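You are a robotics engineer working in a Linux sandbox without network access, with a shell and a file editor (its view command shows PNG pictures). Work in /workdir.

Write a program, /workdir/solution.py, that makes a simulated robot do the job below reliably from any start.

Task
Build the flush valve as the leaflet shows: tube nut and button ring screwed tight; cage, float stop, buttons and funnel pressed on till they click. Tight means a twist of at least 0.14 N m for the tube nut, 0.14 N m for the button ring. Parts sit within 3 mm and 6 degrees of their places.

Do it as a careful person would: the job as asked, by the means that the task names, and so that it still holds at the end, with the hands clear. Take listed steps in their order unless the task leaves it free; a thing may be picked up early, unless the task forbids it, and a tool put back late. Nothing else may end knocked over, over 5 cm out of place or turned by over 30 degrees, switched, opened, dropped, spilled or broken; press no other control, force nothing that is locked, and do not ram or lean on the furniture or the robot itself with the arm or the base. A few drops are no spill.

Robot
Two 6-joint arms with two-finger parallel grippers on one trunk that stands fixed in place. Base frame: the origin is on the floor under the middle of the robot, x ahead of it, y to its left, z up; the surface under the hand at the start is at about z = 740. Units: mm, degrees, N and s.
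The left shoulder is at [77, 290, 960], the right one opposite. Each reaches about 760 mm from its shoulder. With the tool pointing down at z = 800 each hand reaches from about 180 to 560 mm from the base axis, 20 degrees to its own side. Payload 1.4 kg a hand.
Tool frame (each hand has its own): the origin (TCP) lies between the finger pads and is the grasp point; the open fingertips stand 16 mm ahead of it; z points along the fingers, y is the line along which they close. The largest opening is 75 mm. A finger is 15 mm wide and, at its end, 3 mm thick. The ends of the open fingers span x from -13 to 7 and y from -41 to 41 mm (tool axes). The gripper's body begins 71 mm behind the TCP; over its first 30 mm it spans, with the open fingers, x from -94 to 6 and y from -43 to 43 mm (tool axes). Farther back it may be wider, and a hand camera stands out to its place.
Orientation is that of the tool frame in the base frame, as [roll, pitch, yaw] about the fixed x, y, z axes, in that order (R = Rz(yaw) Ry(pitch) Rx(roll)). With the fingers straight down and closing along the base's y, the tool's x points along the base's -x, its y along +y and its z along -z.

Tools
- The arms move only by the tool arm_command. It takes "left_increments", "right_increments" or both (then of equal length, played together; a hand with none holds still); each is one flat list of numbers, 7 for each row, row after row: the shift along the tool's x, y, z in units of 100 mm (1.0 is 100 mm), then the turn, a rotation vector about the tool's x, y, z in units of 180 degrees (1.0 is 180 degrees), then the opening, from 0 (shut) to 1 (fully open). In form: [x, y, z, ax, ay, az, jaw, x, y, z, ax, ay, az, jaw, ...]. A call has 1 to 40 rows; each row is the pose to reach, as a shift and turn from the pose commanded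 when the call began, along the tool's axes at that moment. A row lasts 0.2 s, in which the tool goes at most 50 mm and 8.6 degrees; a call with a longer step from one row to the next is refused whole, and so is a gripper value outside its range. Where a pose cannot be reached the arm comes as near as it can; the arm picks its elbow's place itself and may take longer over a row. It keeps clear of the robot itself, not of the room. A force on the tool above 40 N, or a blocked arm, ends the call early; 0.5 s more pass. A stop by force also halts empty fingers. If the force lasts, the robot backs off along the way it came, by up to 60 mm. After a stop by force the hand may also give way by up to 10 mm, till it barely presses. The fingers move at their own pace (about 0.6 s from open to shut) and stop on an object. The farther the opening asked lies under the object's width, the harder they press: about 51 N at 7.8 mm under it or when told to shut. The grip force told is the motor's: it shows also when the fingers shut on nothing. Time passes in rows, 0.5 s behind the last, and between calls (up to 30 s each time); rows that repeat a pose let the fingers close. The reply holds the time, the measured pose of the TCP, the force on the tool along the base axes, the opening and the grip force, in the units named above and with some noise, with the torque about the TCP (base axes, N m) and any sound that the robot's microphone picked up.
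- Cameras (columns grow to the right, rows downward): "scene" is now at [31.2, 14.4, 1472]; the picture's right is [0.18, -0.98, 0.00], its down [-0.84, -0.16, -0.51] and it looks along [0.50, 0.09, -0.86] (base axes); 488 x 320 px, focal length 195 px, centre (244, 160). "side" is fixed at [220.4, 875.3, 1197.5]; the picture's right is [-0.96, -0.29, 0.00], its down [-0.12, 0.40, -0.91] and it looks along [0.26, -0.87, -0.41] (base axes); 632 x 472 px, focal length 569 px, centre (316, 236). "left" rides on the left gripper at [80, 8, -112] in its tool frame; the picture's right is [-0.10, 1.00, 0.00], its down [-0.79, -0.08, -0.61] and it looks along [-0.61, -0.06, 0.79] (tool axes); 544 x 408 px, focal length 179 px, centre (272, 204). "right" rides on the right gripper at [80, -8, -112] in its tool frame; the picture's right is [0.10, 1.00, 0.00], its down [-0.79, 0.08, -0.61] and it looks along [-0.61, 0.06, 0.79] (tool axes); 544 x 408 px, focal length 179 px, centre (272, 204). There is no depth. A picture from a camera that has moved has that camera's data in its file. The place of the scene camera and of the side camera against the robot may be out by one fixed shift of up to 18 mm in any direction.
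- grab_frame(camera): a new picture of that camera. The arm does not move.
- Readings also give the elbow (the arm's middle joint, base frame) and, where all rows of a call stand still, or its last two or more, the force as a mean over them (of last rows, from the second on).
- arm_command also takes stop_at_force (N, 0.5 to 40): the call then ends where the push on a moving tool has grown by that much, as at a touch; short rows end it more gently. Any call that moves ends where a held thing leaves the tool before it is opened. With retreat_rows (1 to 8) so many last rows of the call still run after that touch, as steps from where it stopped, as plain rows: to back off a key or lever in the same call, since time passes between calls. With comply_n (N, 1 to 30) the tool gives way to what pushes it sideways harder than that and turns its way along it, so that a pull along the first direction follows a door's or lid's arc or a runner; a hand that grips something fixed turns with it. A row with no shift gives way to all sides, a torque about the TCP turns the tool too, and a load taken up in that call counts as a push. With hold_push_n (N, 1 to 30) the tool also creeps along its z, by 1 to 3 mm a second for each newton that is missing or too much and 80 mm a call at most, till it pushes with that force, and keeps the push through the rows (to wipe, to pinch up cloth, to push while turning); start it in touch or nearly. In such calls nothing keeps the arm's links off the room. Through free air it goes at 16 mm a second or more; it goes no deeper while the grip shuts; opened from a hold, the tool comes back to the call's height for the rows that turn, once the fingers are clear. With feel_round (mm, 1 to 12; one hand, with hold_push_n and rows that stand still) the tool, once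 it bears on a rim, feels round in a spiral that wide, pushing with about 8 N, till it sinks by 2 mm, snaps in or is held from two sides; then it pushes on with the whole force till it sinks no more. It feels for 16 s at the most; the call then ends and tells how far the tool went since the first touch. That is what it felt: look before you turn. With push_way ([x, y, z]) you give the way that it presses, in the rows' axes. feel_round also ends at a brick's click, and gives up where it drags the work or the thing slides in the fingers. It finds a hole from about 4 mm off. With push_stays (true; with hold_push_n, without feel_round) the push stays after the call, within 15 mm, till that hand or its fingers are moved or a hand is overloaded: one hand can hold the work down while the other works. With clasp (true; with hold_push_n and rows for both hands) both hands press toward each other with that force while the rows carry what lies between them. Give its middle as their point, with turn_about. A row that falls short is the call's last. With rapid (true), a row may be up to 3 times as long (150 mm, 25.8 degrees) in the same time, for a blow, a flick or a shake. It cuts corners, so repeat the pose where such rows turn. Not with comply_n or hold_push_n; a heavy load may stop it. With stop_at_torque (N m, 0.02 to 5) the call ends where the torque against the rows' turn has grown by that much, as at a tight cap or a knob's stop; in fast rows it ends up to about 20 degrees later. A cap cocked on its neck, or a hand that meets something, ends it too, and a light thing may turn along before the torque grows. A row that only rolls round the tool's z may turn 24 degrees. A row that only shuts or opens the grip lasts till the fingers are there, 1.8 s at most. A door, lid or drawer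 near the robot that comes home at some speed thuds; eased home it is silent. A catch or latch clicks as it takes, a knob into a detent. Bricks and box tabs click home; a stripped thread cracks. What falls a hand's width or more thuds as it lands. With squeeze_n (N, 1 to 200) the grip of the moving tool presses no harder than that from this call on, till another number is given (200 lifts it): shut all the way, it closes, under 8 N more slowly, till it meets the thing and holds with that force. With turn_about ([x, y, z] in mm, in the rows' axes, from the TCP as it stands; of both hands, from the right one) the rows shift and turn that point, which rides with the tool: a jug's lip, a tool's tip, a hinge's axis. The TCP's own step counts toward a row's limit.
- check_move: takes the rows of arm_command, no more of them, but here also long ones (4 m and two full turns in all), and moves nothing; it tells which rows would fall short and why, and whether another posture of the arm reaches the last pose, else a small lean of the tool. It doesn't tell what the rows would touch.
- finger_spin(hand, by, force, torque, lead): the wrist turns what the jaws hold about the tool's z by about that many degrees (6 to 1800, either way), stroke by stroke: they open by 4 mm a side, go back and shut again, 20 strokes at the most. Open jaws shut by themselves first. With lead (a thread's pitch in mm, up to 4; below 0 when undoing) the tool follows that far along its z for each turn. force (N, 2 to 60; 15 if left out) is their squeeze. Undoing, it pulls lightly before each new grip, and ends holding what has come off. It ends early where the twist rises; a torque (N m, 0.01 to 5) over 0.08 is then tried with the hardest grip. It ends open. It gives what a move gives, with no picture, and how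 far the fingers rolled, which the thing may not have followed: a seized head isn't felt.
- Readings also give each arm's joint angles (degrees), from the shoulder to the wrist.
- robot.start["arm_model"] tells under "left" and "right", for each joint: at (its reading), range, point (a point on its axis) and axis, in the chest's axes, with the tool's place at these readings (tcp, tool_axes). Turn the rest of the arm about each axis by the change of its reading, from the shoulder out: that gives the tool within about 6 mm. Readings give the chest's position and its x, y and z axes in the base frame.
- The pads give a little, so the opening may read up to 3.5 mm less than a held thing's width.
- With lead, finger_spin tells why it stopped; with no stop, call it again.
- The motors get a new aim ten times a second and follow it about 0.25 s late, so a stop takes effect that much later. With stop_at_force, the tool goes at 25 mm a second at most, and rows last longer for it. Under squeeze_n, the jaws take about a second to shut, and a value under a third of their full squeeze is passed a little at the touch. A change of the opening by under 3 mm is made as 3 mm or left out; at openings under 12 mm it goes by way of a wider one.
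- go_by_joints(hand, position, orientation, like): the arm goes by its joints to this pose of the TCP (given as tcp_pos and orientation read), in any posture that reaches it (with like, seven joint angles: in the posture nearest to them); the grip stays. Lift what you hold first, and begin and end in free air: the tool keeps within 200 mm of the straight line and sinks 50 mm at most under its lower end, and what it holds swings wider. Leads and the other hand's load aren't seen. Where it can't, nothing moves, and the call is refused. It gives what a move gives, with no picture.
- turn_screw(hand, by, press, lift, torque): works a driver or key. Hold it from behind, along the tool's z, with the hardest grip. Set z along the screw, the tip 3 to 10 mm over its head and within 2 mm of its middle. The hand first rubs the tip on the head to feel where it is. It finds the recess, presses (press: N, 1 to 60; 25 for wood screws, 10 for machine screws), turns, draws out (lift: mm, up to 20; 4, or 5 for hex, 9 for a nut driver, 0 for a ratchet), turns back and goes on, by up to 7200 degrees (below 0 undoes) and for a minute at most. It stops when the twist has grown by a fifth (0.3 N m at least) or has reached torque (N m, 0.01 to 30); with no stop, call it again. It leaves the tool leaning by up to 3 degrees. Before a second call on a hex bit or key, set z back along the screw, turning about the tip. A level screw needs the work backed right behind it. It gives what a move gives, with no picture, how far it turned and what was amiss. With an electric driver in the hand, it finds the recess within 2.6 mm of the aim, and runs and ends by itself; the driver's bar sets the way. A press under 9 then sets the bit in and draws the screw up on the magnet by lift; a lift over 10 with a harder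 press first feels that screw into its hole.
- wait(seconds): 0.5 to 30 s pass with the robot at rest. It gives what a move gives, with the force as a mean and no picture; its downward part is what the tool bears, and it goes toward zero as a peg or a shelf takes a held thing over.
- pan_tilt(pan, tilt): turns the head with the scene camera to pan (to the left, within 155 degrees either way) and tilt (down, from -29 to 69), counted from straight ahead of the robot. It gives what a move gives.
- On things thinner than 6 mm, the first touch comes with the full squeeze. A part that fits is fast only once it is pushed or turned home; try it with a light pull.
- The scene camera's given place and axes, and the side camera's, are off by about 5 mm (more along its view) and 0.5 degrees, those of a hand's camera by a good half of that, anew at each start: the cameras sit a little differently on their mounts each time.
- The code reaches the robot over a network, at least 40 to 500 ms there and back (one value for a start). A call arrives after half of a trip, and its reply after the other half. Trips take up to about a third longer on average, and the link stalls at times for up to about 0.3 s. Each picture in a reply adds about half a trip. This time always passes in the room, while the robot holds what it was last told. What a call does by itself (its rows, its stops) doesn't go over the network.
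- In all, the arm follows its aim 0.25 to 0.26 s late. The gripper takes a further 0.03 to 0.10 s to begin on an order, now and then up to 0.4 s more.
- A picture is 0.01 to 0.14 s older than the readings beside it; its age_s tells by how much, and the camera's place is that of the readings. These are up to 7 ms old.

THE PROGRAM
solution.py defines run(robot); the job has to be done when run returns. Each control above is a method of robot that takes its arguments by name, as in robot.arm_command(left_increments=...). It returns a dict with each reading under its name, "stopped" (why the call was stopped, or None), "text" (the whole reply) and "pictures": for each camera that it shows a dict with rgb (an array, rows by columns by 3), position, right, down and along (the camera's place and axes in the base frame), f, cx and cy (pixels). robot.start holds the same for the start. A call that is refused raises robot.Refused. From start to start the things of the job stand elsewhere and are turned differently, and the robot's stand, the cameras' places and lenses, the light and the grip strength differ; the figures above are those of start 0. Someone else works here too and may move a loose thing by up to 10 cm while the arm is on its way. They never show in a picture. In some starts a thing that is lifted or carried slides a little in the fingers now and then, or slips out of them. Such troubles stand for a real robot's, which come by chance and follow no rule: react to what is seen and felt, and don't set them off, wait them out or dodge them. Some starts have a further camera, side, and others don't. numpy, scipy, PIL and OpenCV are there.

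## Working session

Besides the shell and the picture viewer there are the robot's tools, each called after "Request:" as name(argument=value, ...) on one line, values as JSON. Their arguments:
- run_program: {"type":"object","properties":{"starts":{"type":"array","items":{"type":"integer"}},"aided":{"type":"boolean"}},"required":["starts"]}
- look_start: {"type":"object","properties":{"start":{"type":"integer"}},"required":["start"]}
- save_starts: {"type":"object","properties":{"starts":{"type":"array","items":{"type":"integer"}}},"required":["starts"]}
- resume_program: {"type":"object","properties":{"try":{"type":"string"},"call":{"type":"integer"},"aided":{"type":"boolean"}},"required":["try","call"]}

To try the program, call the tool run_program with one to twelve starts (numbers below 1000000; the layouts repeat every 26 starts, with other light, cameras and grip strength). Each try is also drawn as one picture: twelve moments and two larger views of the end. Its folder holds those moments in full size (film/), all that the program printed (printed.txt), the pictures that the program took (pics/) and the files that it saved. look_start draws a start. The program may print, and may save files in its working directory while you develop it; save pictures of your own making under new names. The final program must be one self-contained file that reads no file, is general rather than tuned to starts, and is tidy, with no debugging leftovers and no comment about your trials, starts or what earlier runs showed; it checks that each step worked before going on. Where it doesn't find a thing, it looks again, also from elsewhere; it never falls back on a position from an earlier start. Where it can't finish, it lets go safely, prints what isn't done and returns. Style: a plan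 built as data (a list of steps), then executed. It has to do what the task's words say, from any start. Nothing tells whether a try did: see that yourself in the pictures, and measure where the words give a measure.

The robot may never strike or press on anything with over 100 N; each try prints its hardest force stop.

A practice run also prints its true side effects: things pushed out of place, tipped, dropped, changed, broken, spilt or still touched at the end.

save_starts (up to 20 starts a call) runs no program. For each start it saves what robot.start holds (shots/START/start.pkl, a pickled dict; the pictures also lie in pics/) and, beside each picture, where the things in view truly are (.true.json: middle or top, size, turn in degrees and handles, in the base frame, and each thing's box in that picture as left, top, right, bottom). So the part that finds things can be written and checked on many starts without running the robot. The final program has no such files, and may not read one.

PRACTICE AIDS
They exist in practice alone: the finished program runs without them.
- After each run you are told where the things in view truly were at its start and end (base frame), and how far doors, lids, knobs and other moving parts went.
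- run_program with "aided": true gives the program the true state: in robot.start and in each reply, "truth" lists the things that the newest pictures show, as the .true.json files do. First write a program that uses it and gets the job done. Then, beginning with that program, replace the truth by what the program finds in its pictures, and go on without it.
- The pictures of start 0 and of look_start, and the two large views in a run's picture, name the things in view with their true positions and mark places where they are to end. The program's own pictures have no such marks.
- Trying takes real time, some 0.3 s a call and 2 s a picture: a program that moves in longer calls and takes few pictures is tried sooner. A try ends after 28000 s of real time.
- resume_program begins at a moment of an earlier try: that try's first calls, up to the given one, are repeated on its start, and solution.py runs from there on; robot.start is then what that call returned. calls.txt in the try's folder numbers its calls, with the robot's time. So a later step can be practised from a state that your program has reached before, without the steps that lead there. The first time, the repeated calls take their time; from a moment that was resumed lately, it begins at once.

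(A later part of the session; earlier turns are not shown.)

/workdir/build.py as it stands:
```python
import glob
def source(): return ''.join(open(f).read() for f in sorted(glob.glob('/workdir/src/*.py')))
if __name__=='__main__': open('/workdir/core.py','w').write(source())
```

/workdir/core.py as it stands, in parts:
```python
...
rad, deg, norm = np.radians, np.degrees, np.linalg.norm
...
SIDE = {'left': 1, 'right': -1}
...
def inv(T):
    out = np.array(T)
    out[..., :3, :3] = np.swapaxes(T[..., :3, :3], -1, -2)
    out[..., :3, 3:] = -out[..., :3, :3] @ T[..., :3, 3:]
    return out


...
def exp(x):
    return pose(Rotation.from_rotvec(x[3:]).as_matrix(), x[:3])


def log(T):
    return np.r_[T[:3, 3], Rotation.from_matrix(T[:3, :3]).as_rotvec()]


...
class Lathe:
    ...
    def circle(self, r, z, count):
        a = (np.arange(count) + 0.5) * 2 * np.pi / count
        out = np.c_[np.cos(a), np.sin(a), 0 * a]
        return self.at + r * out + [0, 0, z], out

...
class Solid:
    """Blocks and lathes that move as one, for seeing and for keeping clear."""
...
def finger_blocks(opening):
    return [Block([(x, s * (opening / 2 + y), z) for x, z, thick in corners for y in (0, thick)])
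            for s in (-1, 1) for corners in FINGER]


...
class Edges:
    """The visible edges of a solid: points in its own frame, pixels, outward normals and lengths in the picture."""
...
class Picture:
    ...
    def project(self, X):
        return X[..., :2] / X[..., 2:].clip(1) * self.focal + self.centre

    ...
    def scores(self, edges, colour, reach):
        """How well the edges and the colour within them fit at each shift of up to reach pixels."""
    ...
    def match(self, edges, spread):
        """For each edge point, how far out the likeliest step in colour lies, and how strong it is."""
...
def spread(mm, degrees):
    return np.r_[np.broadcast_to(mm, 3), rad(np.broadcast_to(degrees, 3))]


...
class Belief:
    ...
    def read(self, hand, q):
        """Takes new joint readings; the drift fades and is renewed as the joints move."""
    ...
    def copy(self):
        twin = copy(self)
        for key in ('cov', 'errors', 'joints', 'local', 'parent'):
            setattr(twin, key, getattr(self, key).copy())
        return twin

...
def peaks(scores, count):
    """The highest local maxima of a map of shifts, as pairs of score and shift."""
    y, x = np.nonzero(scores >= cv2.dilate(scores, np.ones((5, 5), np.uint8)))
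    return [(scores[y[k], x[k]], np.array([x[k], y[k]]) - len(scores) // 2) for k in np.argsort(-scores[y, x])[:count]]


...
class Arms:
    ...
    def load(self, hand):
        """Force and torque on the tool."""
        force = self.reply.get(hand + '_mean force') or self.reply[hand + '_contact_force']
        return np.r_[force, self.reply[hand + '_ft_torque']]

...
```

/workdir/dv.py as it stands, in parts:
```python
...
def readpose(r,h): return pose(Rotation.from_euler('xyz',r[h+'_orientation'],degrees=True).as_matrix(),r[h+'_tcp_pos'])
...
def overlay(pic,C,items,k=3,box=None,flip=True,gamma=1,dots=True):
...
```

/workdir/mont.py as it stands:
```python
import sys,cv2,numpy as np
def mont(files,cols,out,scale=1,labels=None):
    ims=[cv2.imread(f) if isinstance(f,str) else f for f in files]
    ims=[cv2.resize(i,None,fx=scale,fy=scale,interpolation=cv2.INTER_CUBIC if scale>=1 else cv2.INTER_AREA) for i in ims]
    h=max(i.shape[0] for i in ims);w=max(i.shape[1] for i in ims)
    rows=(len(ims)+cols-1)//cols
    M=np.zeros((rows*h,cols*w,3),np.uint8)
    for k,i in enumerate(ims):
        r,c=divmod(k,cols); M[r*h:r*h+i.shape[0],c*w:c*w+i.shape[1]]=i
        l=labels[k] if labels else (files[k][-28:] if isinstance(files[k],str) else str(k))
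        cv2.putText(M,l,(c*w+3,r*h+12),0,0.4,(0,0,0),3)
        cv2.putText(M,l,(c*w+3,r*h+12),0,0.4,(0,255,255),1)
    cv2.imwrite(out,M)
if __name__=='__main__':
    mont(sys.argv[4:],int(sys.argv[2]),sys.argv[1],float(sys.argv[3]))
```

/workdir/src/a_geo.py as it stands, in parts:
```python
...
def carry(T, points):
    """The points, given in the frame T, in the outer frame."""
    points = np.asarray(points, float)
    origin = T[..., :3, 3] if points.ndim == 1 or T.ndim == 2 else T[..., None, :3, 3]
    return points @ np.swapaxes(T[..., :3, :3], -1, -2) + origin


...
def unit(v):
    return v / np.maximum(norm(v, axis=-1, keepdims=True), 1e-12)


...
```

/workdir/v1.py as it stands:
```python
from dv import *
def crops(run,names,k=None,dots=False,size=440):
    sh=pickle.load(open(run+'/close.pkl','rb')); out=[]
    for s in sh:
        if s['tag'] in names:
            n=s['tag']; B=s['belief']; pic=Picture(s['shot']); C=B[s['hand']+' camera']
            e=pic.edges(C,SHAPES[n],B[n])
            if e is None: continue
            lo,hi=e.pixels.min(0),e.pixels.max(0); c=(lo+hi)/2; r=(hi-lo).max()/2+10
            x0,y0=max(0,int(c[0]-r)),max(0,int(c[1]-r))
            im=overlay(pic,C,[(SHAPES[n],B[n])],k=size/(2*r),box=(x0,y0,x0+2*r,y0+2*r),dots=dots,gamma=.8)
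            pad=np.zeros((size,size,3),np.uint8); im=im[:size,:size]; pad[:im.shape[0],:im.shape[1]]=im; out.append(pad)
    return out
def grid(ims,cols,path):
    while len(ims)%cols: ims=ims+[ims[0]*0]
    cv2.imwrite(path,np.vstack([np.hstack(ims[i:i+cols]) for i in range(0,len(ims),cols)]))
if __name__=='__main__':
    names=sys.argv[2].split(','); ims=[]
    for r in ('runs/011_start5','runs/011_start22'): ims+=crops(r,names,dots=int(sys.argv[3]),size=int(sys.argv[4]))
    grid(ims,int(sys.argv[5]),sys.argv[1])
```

View /workdir/v/a.png

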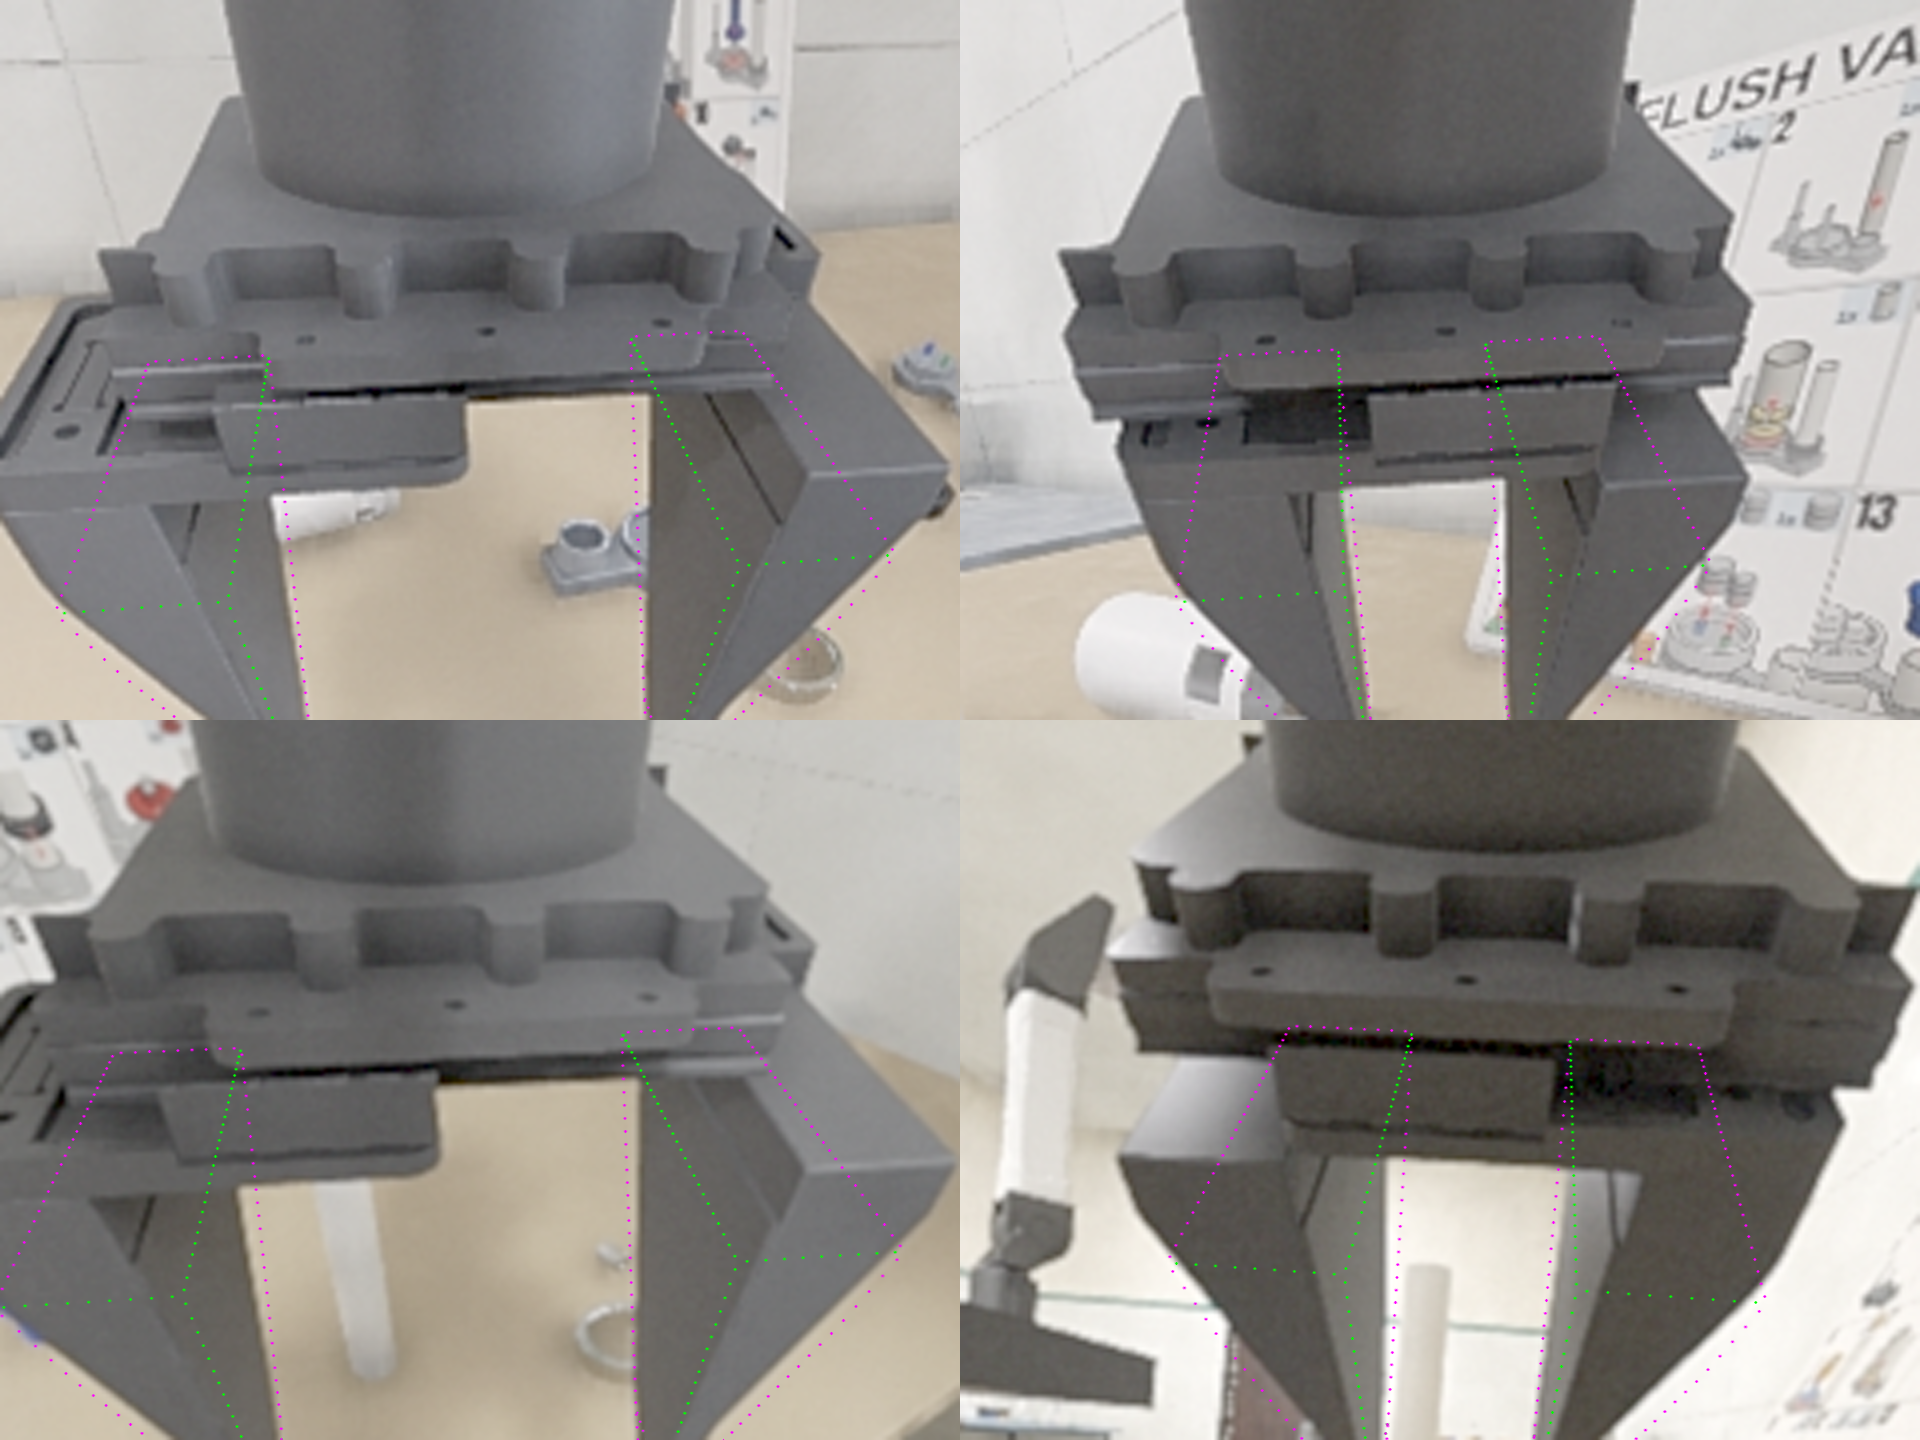

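```bash
cd /workdir && python3 - <<'E'
from dv import *
from v1 import grid
ims=[]
D=pickle.load(open('runs/009_start5/shots.pkl','rb'))
for i in (3,4,5,13):
    x=D[i]; h=x['cam']; pic=Picture(x); M=inv(readpose(x['read'],h))@pic.stated; o=x['read'][h+'_opening']; print(h,o,M[:3,3])
    ims.append(overlay(pic,M,[(Solid(*finger_blocks(o)),np.eye(4))],k=5,box=(177,160,367,290),gamma=.5,dots=False))
D=pickle.load(open('runs/011_start22/close.pkl','rb'))
for i in (5,):
    pic=Picture(D[i]['shot']); ims.append(cv2.resize((255*(pic.rgb[::-1,::-1,::-1]/255)**.6).astype(np.uint8),(950,650)))
grid(ims[:4],2,'v/a.png')
E
```

```text
left 74.9 [  78.31    7.22 -110.15]
left 37.8 [  78.08    7.21 -110.13]
left 10.9 [  78.28    7.23 -110.11]
right 10.9 [  80.5    -7.75 -110.71]
```

View /workdir/v/a.png

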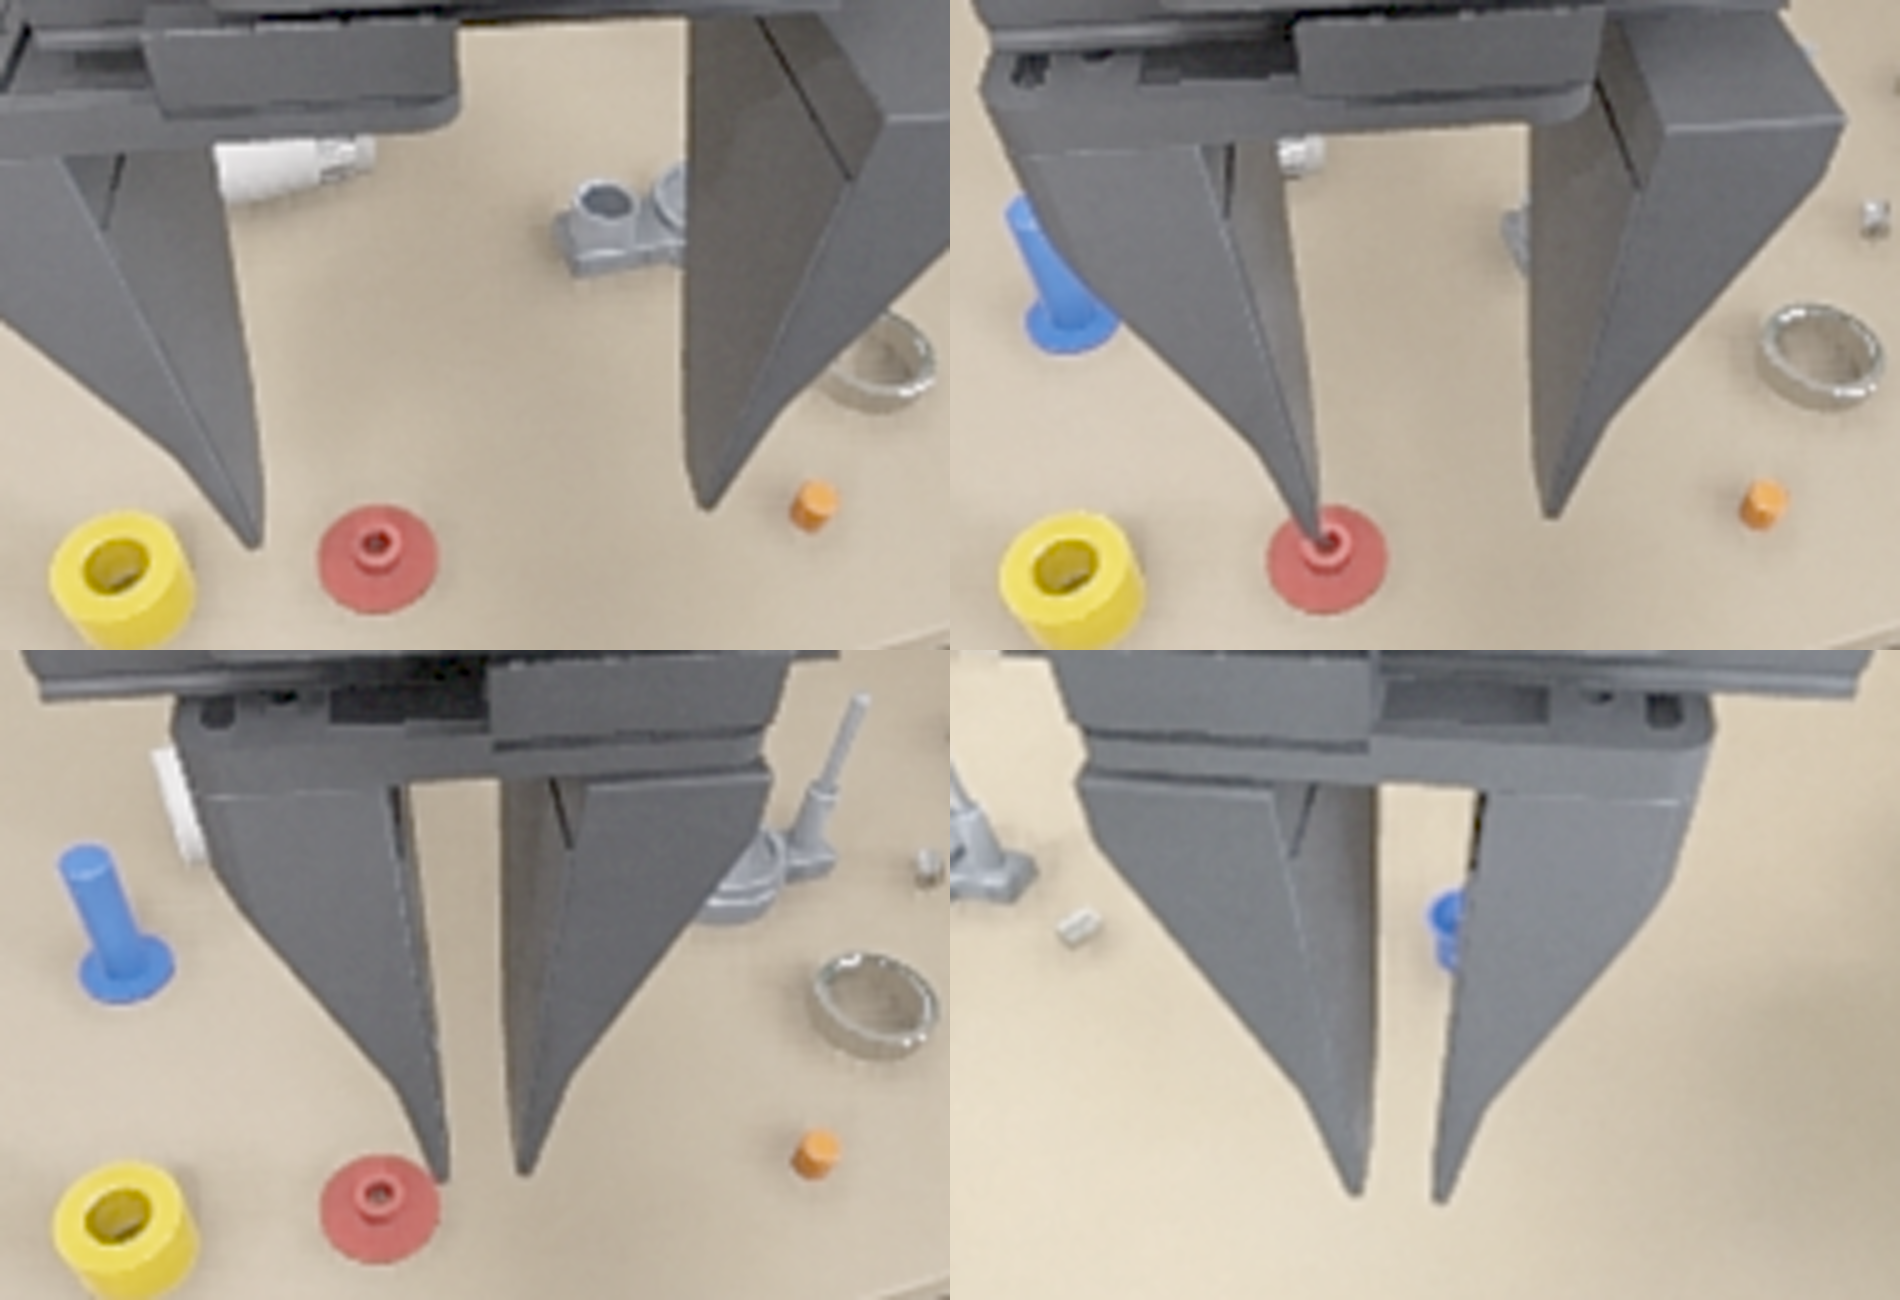

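```bash
cd /workdir && cat > fit2.py <<'E'
from dv import *
from v1 import grid
from scipy.optimize import least_squares
V0=np.array([[-50,0,-33],[-12,0,8],[0,0,16],[7,0.6,16],[7,2.2,16],[7,6.5,-7],[7,20,-33.]])
free=[(0,0),(1,0),(1,2),(2,0),(2,2),(4,0),(4,1),(4,2),(5,0),(5,1),(5,2),(6,0),(6,1)]
V0=np.delete(V0,3,0); free=[(i-(i>3),j) for i,j in free]
cnt=[14,5,2,8,12]
def pts(V,o,dy):
    P=np.vstack([a+(b-a)*((np.arange(n)+.5)/n)[:,None] for a,b,n in zip(V,V[1:],cnt)]); Tn=np.vstack([np.tile(b-a,(n,1)) for a,b,n in zip(V,V[1:],cnt)])
    return np.vstack([(P+[0,o/2+dy,0])*[1,s,1] for s in(1,-1)]),np.vstack([Tn*[1,s,1]*s for s in(1,-1)])
G=[]
for r in sorted(glob.glob('runs/009_start*/shots.pkl')):
    D=pickle.load(open(r,'rb'))
    for h in SIDE:
        xs=[x for x in D if x['cam']==h]; M=np.mean([log(inv(inv(readpose(xs[0]['read'],h))@Picture(xs[0]).stated)@inv(readpose(x['read'],h))@Picture(x).stated) for x in xs],0)
        M=inv(readpose(xs[0]['read'],h))@Picture(xs[0]).stated@exp(M)
        G.append(dict(h=h,M0=M,x=np.zeros(6),pics=[(Picture(x),x['read'][h+'_opening']) for x in xs[1:6]]))
V=V0.copy(); dy=0
def edges(pic,M,V,o,dy):
    P,Tn=pts(V,o,dy); X=carry(inv(M),P); px=pic.project(X); al=pic.project(carry(inv(M),P+.01*Tn))-px; n=unit(al)[:,::-1]*[1,-1]
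    n*=np.sign((n[20]*(px[20]-px[28])).sum())
    return Edges(P,px,n,np.ones(len(P))*2,np.ones(len(P),bool),1)
for g in G:
    pic,o=g['pics'][1]; e=edges(pic,g['M0'],V,o,0); s,off=peaks(pic.scores(e,'black',14),1)[0]; g['x'][:2]=-off*150/179
for it,sig in enumerate([3,2,2,1.5,1,1,.8]):
    for g in G:
        g['t']=[]
        for pic,o in g['pics']:
            e=edges(pic,g['M0']@exp(g['x']),V,o,dy); off,st=pic.match(e,sig); g['t'].append((e.pixels+off[:,None]*e.normals,e.normals,st/(st+15)))
    def un(p):
        W=V0.copy()
        for k,(i,j) in enumerate(free): W[i,j]+=p[k]
        return W,p[len(free)],p[len(free)+1:].reshape(-1,6)
    def res(p):
        W,d,X=un(p); R=[]
        for g,x in zip(G,X):
            Mi=inv(g['M0']@exp(x))
            for (pic,o),(t,n,w) in zip(g['pics'],g['t']): R.append(((pic.project(carry(Mi,pts(W,o,d)[0]))-t)*n).sum(1)*w/.4)
            R.append(x/spread(3,.3)*.7)
        return np.r_[np.concatenate(R),p[:len(free)+1]/3]
    p=np.r_[[V[i,j]-V0[i,j] for i,j in free],dy,np.ravel([g['x'] for g in G])]
    r=least_squares(res,p,loss='soft_l1',max_nfev=4,x_scale=np.r_[np.ones(len(free)+1),np.tile(spread(1,.3),len(G))]); V,dy,X=un(r.x)
    for g,x in zip(G,X): g['x']=x
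    print(it,np.median(abs(r.fun))*.4,dy,flush=True)
print(V); print(np.c_[X[:,:3],deg(X[:,3:])]); print(X.mean(0),X[:,:3].std(0),deg(X[:,3:]).std(0))
for h in SIDE: print(h,np.mean([(g['M0']@exp(g['x']))[:3,3] for g in G if g['h']==h],0),np.std([(g['M0']@exp(g['x']))[:3,3] for g in G if g['h']==h],0),np.mean([g['M0'][:3,3] for g in G if g['h']==h],0),np.std([g['M0'][:3,3] for g in G if g['h']==h],0))
ims=[]
for g,i in ((G[0],1),(G[3],2),(G[6],3),(G[9],0)):
    pic,o=g['pics'][i]; im=overlay(pic,np.eye(4),[],k=5,box=(177,160,367,290),gamma=.5,flip=False)
    for u in edges(pic,g['M0']@exp(g['x']),V,o,dy).pixels: cv2.circle(im,tuple(int(v) for v in (u-[177,160]+.5)*5),2,(255,0,255),-1)
    ims.append(im[::-1,::-1])
grid(ims,2,'v/a.png')
E
time python3 fit2.py
```

```text
0 0.9093331064675813 0.7327441941048252
1 0.4715946445080075 0.45581592592992926
2 0.22613731973976403 0.5997550982457502
3 0.17929226836080217 0.5934495499721852
4 0.1144916057094705 0.6445068515584358
5 0.11220036441911224 0.6565769894429725
6 0.10859658204399181 0.6827652924764013
[[-41.29   0.   -33.  ]
 [-16.18   0.     7.15]
 [ -3.41   0.    19.18]
 [  6.5    1.2   19.75]
 [  6.42   7.05 -11.22]
 [  6.89  15.69 -33.  ]]
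[[  2.19  -1.13   4.95  -0.24   0.03   0.48]
 [ -1.06   1.55   1.74  -0.14   0.15   0.07]
 [ -0.55  -3.44   2.3    0.39   0.18   0.23]
 [ -0.51  -2.02   4.23  -0.05   0.18  -0.18]
 [  2.39  -1.55  -2.48  -0.05  -0.12   0.21]
 [  1.08   1.05   5.41   0.33   0.12  -0.01]
 [ -0.67  -1.16   0.17  -0.04  -0.12   0.17]
 [ -1.32   1.02  -2.     0.28  -0.05  -0.03]
 [  1.28   0.49   2.55   0.11   0.36   0.14]
 [ -1.71   1.05 -11.41   0.52   0.07   0.34]
 [  0.27   1.74   2.33  -0.19   0.29   0.13]
 [  2.29  -0.32  -1.23  -0.21   0.02  -0.28]
 [ -0.14  -1.69   1.46   0.08   0.35  -0.14]
 [ -0.76   0.4   -1.19   0.04  -0.16  -0.47]
 [  1.46  -0.35   2.59  -0.02  -0.16   0.02]
 [  0.3   -1.19  -8.83   0.14  -0.01  -0.21]
 [  0.44  -2.36  -9.85   0.16   0.32   0.2 ]
 [ -3.87   0.84  -1.88  -0.11  -0.13  -0.16]
 [ -2.99  -2.8    0.45  -0.16   0.13   0.41]
 [  1.9    1.03  -7.33   0.18   0.26  -0.21]]
[ 0.   -0.44 -0.9   0.    0.    0.  ] [1.67 1.51 4.8 ] [0.21 0.17 0.24]
left [  80.4     8.33 -110.25] [2.56 1.21 2.51] [  79.75    7.9  -111.36] [0.74 0.44 0.44]
right [  81.03   -8.23 -112.58] [3.01 1.73 3.69] [  79.97   -7.76 -110.59] [0.6  0.14 0.89]
real	0m24.932s
user	0m24.355s
sys	0m0.504s
```

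View /workdir/v/a.png

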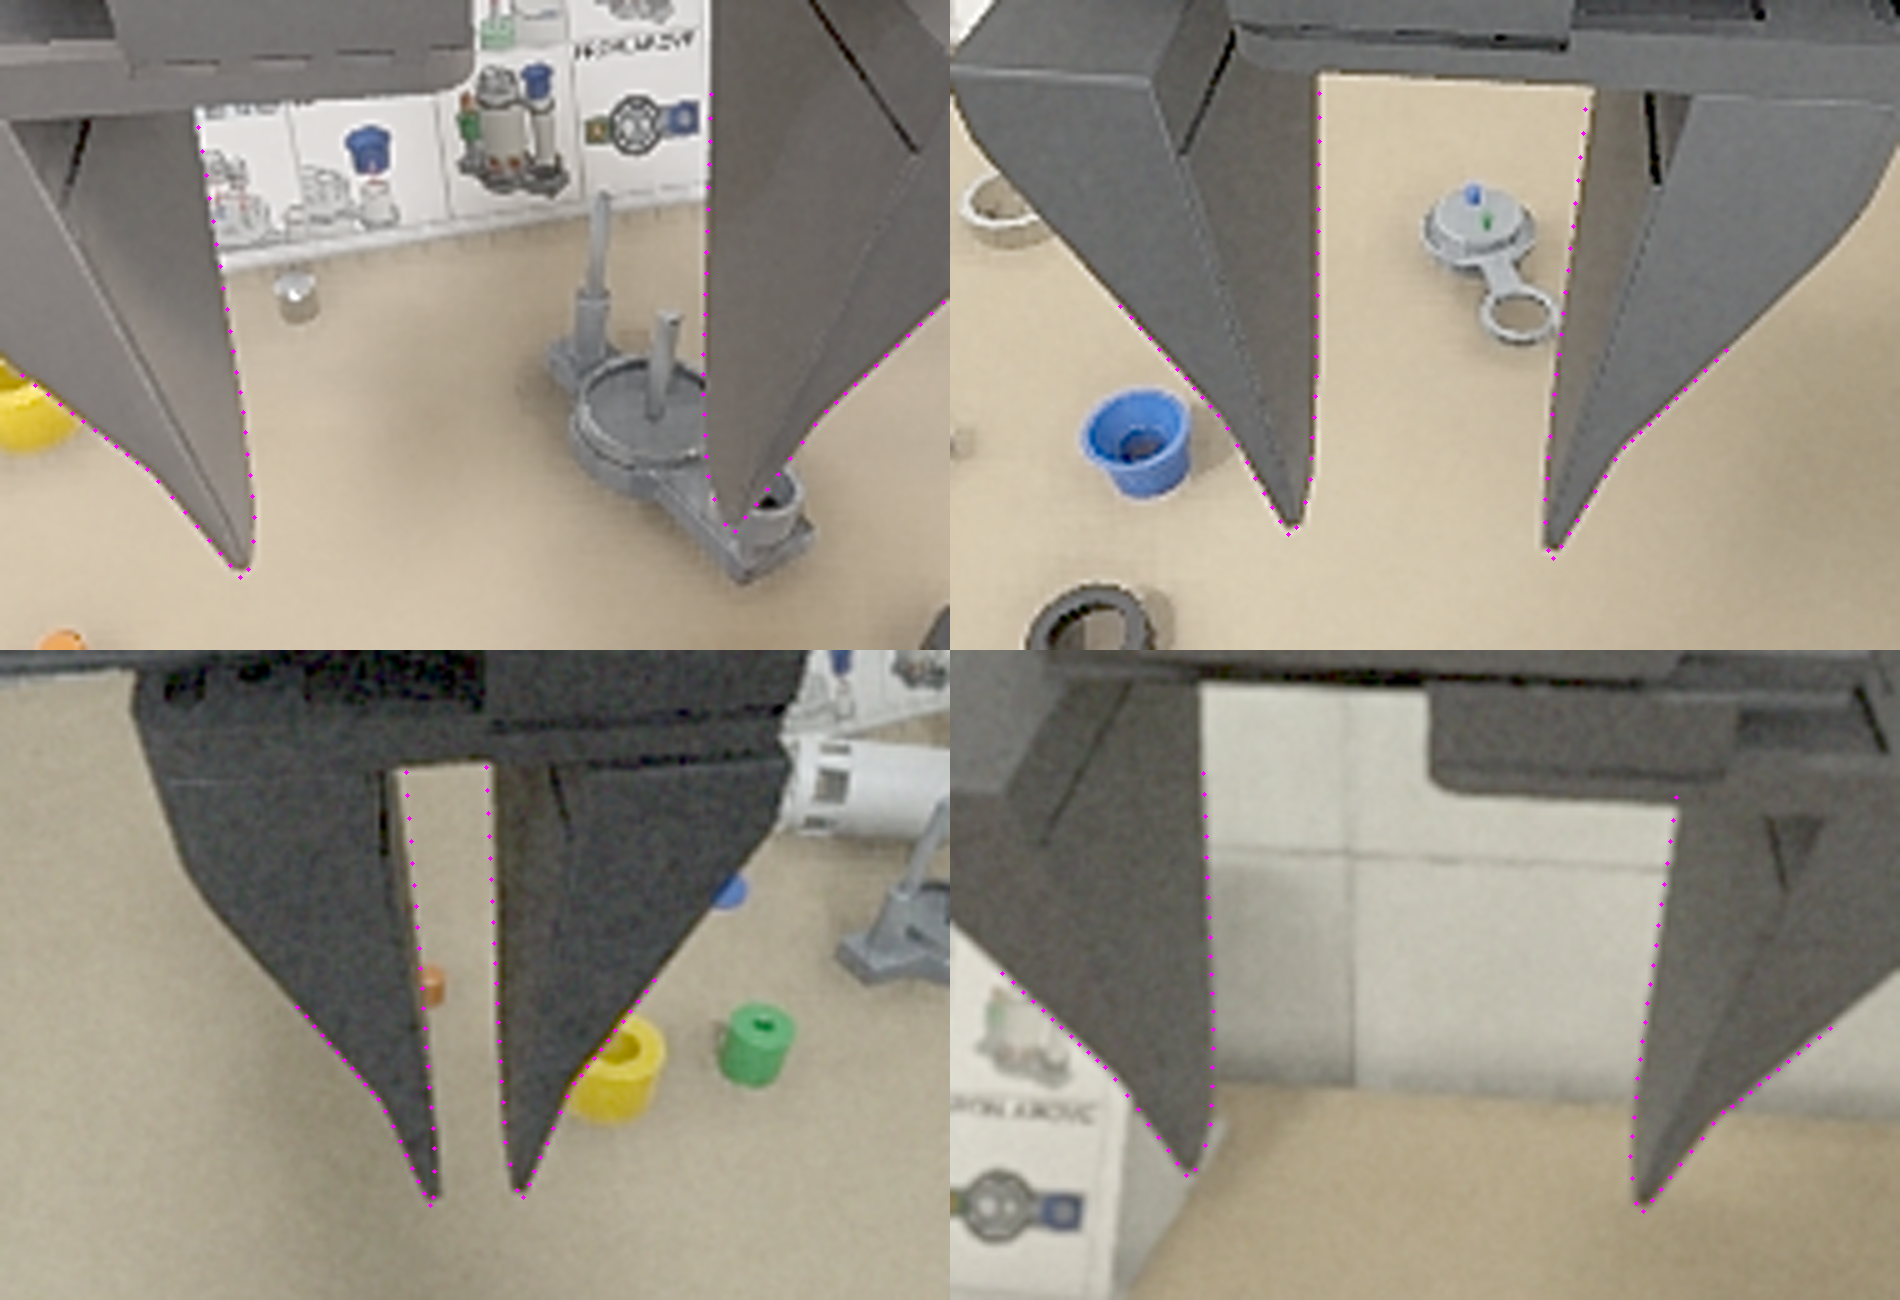

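```bash
cd /workdir && python3 - <<'E'
s=open('fit2.py').read()
s=s.replace("V0=np.array([[-50,0,-33],[-12,0,8],[0,0,16],[7,0.6,16],[7,2.2,16],[7,6.5,-7],[7,20,-33.]])","V0=np.array([[-45,1.5,-30],[-14,.6,6],[-1,0.3,16],[7,0.6,16],[5,2.2,16],[6.5,7.5,-10],[7,16.5,-33.]])")
s=s.replace("free=[(0,0),(1,0),(1,2),(2,0),(2,2),(4,0),(4,1),(4,2),","free=[(0,0),(0,1),(1,0),(1,1),(1,2),(2,0),(2,1),(4,0),(4,1),")
s=s.replace("R.append(x/spread(3,.3)*.7)","R.append(x/spread([2,2,5],.3)*.7)").replace("return W,p[len(free)],","return W,0,")
open('fit2.py','w').write(s)
E
time python3 fit2.py
```

```text
0 0.45465706347199647 0
1 0.28020812581685633 0
2 0.1508857698754781 0
3 0.10352964615079369 0
4 0.0840139259304929 0
5 0.08149728747463998 0
6 0.0806784361920992 0
[[-43.95   1.98 -30.  ]
 [-15.04   0.07   2.39]
 [ -0.78   0.08  16.  ]
 [  7.42   1.77  16.  ]
 [  6.56   7.8  -12.79]
 [  7.05  15.79 -33.  ]]
[[  2.15  -0.44   3.34  -0.31   0.01   0.35]
 [ -1.01   2.42   0.2   -0.13   0.16   0.2 ]
 [ -0.61  -2.55   0.68   0.4    0.16   0.11]
 [ -0.42  -1.13   2.73  -0.01   0.18  -0.05]
 [  2.37  -0.74  -4.06  -0.07  -0.14   0.06]
 [  1.07   1.9    3.83   0.32   0.14   0.07]
 [ -0.66  -0.41  -1.44  -0.09  -0.15   0.08]
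 [ -1.27   1.9   -3.53   0.3   -0.04   0.09]
 [  1.28   1.37   0.93   0.12   0.34   0.02]
 [ -1.59   1.66 -12.91   0.43   0.06   0.46]
 [  0.14   2.66   0.69  -0.16   0.32   0.02]
 [  2.42   0.37  -2.75  -0.28  -0.01  -0.16]
 [ -0.16  -0.92  -0.1    0.05   0.32  -0.26]
 [ -0.58   1.27  -2.71   0.06  -0.2   -0.28]
 [  1.45   0.47   1.    -0.03  -0.19  -0.11]
 [  0.55  -0.58 -10.45   0.04  -0.08  -0.05]
 [  0.38  -1.6  -11.41   0.12   0.31   0.08]
 [ -3.87   1.57  -3.44  -0.16  -0.09  -0.01]
 [ -3.04  -1.99  -1.08  -0.18   0.12   0.33]
 [  1.94   1.74  -8.81   0.13   0.27  -0.11]]
[ 0.03  0.35 -2.47  0.    0.    0.  ] [1.67 1.52 4.78] [0.21 0.18 0.19]
left [  80.74    8.32 -112.01] [2.57 1.22 2.5 ] [  79.75    7.9  -111.36] [0.74 0.44 0.44]
right [  81.37   -8.17 -114.26] [3.08 1.73 3.64] [  79.97   -7.76 -110.59] [0.6  0.14 0.89]
real	0m31.718s
user	0m31.066s
sys	0m0.481s
```

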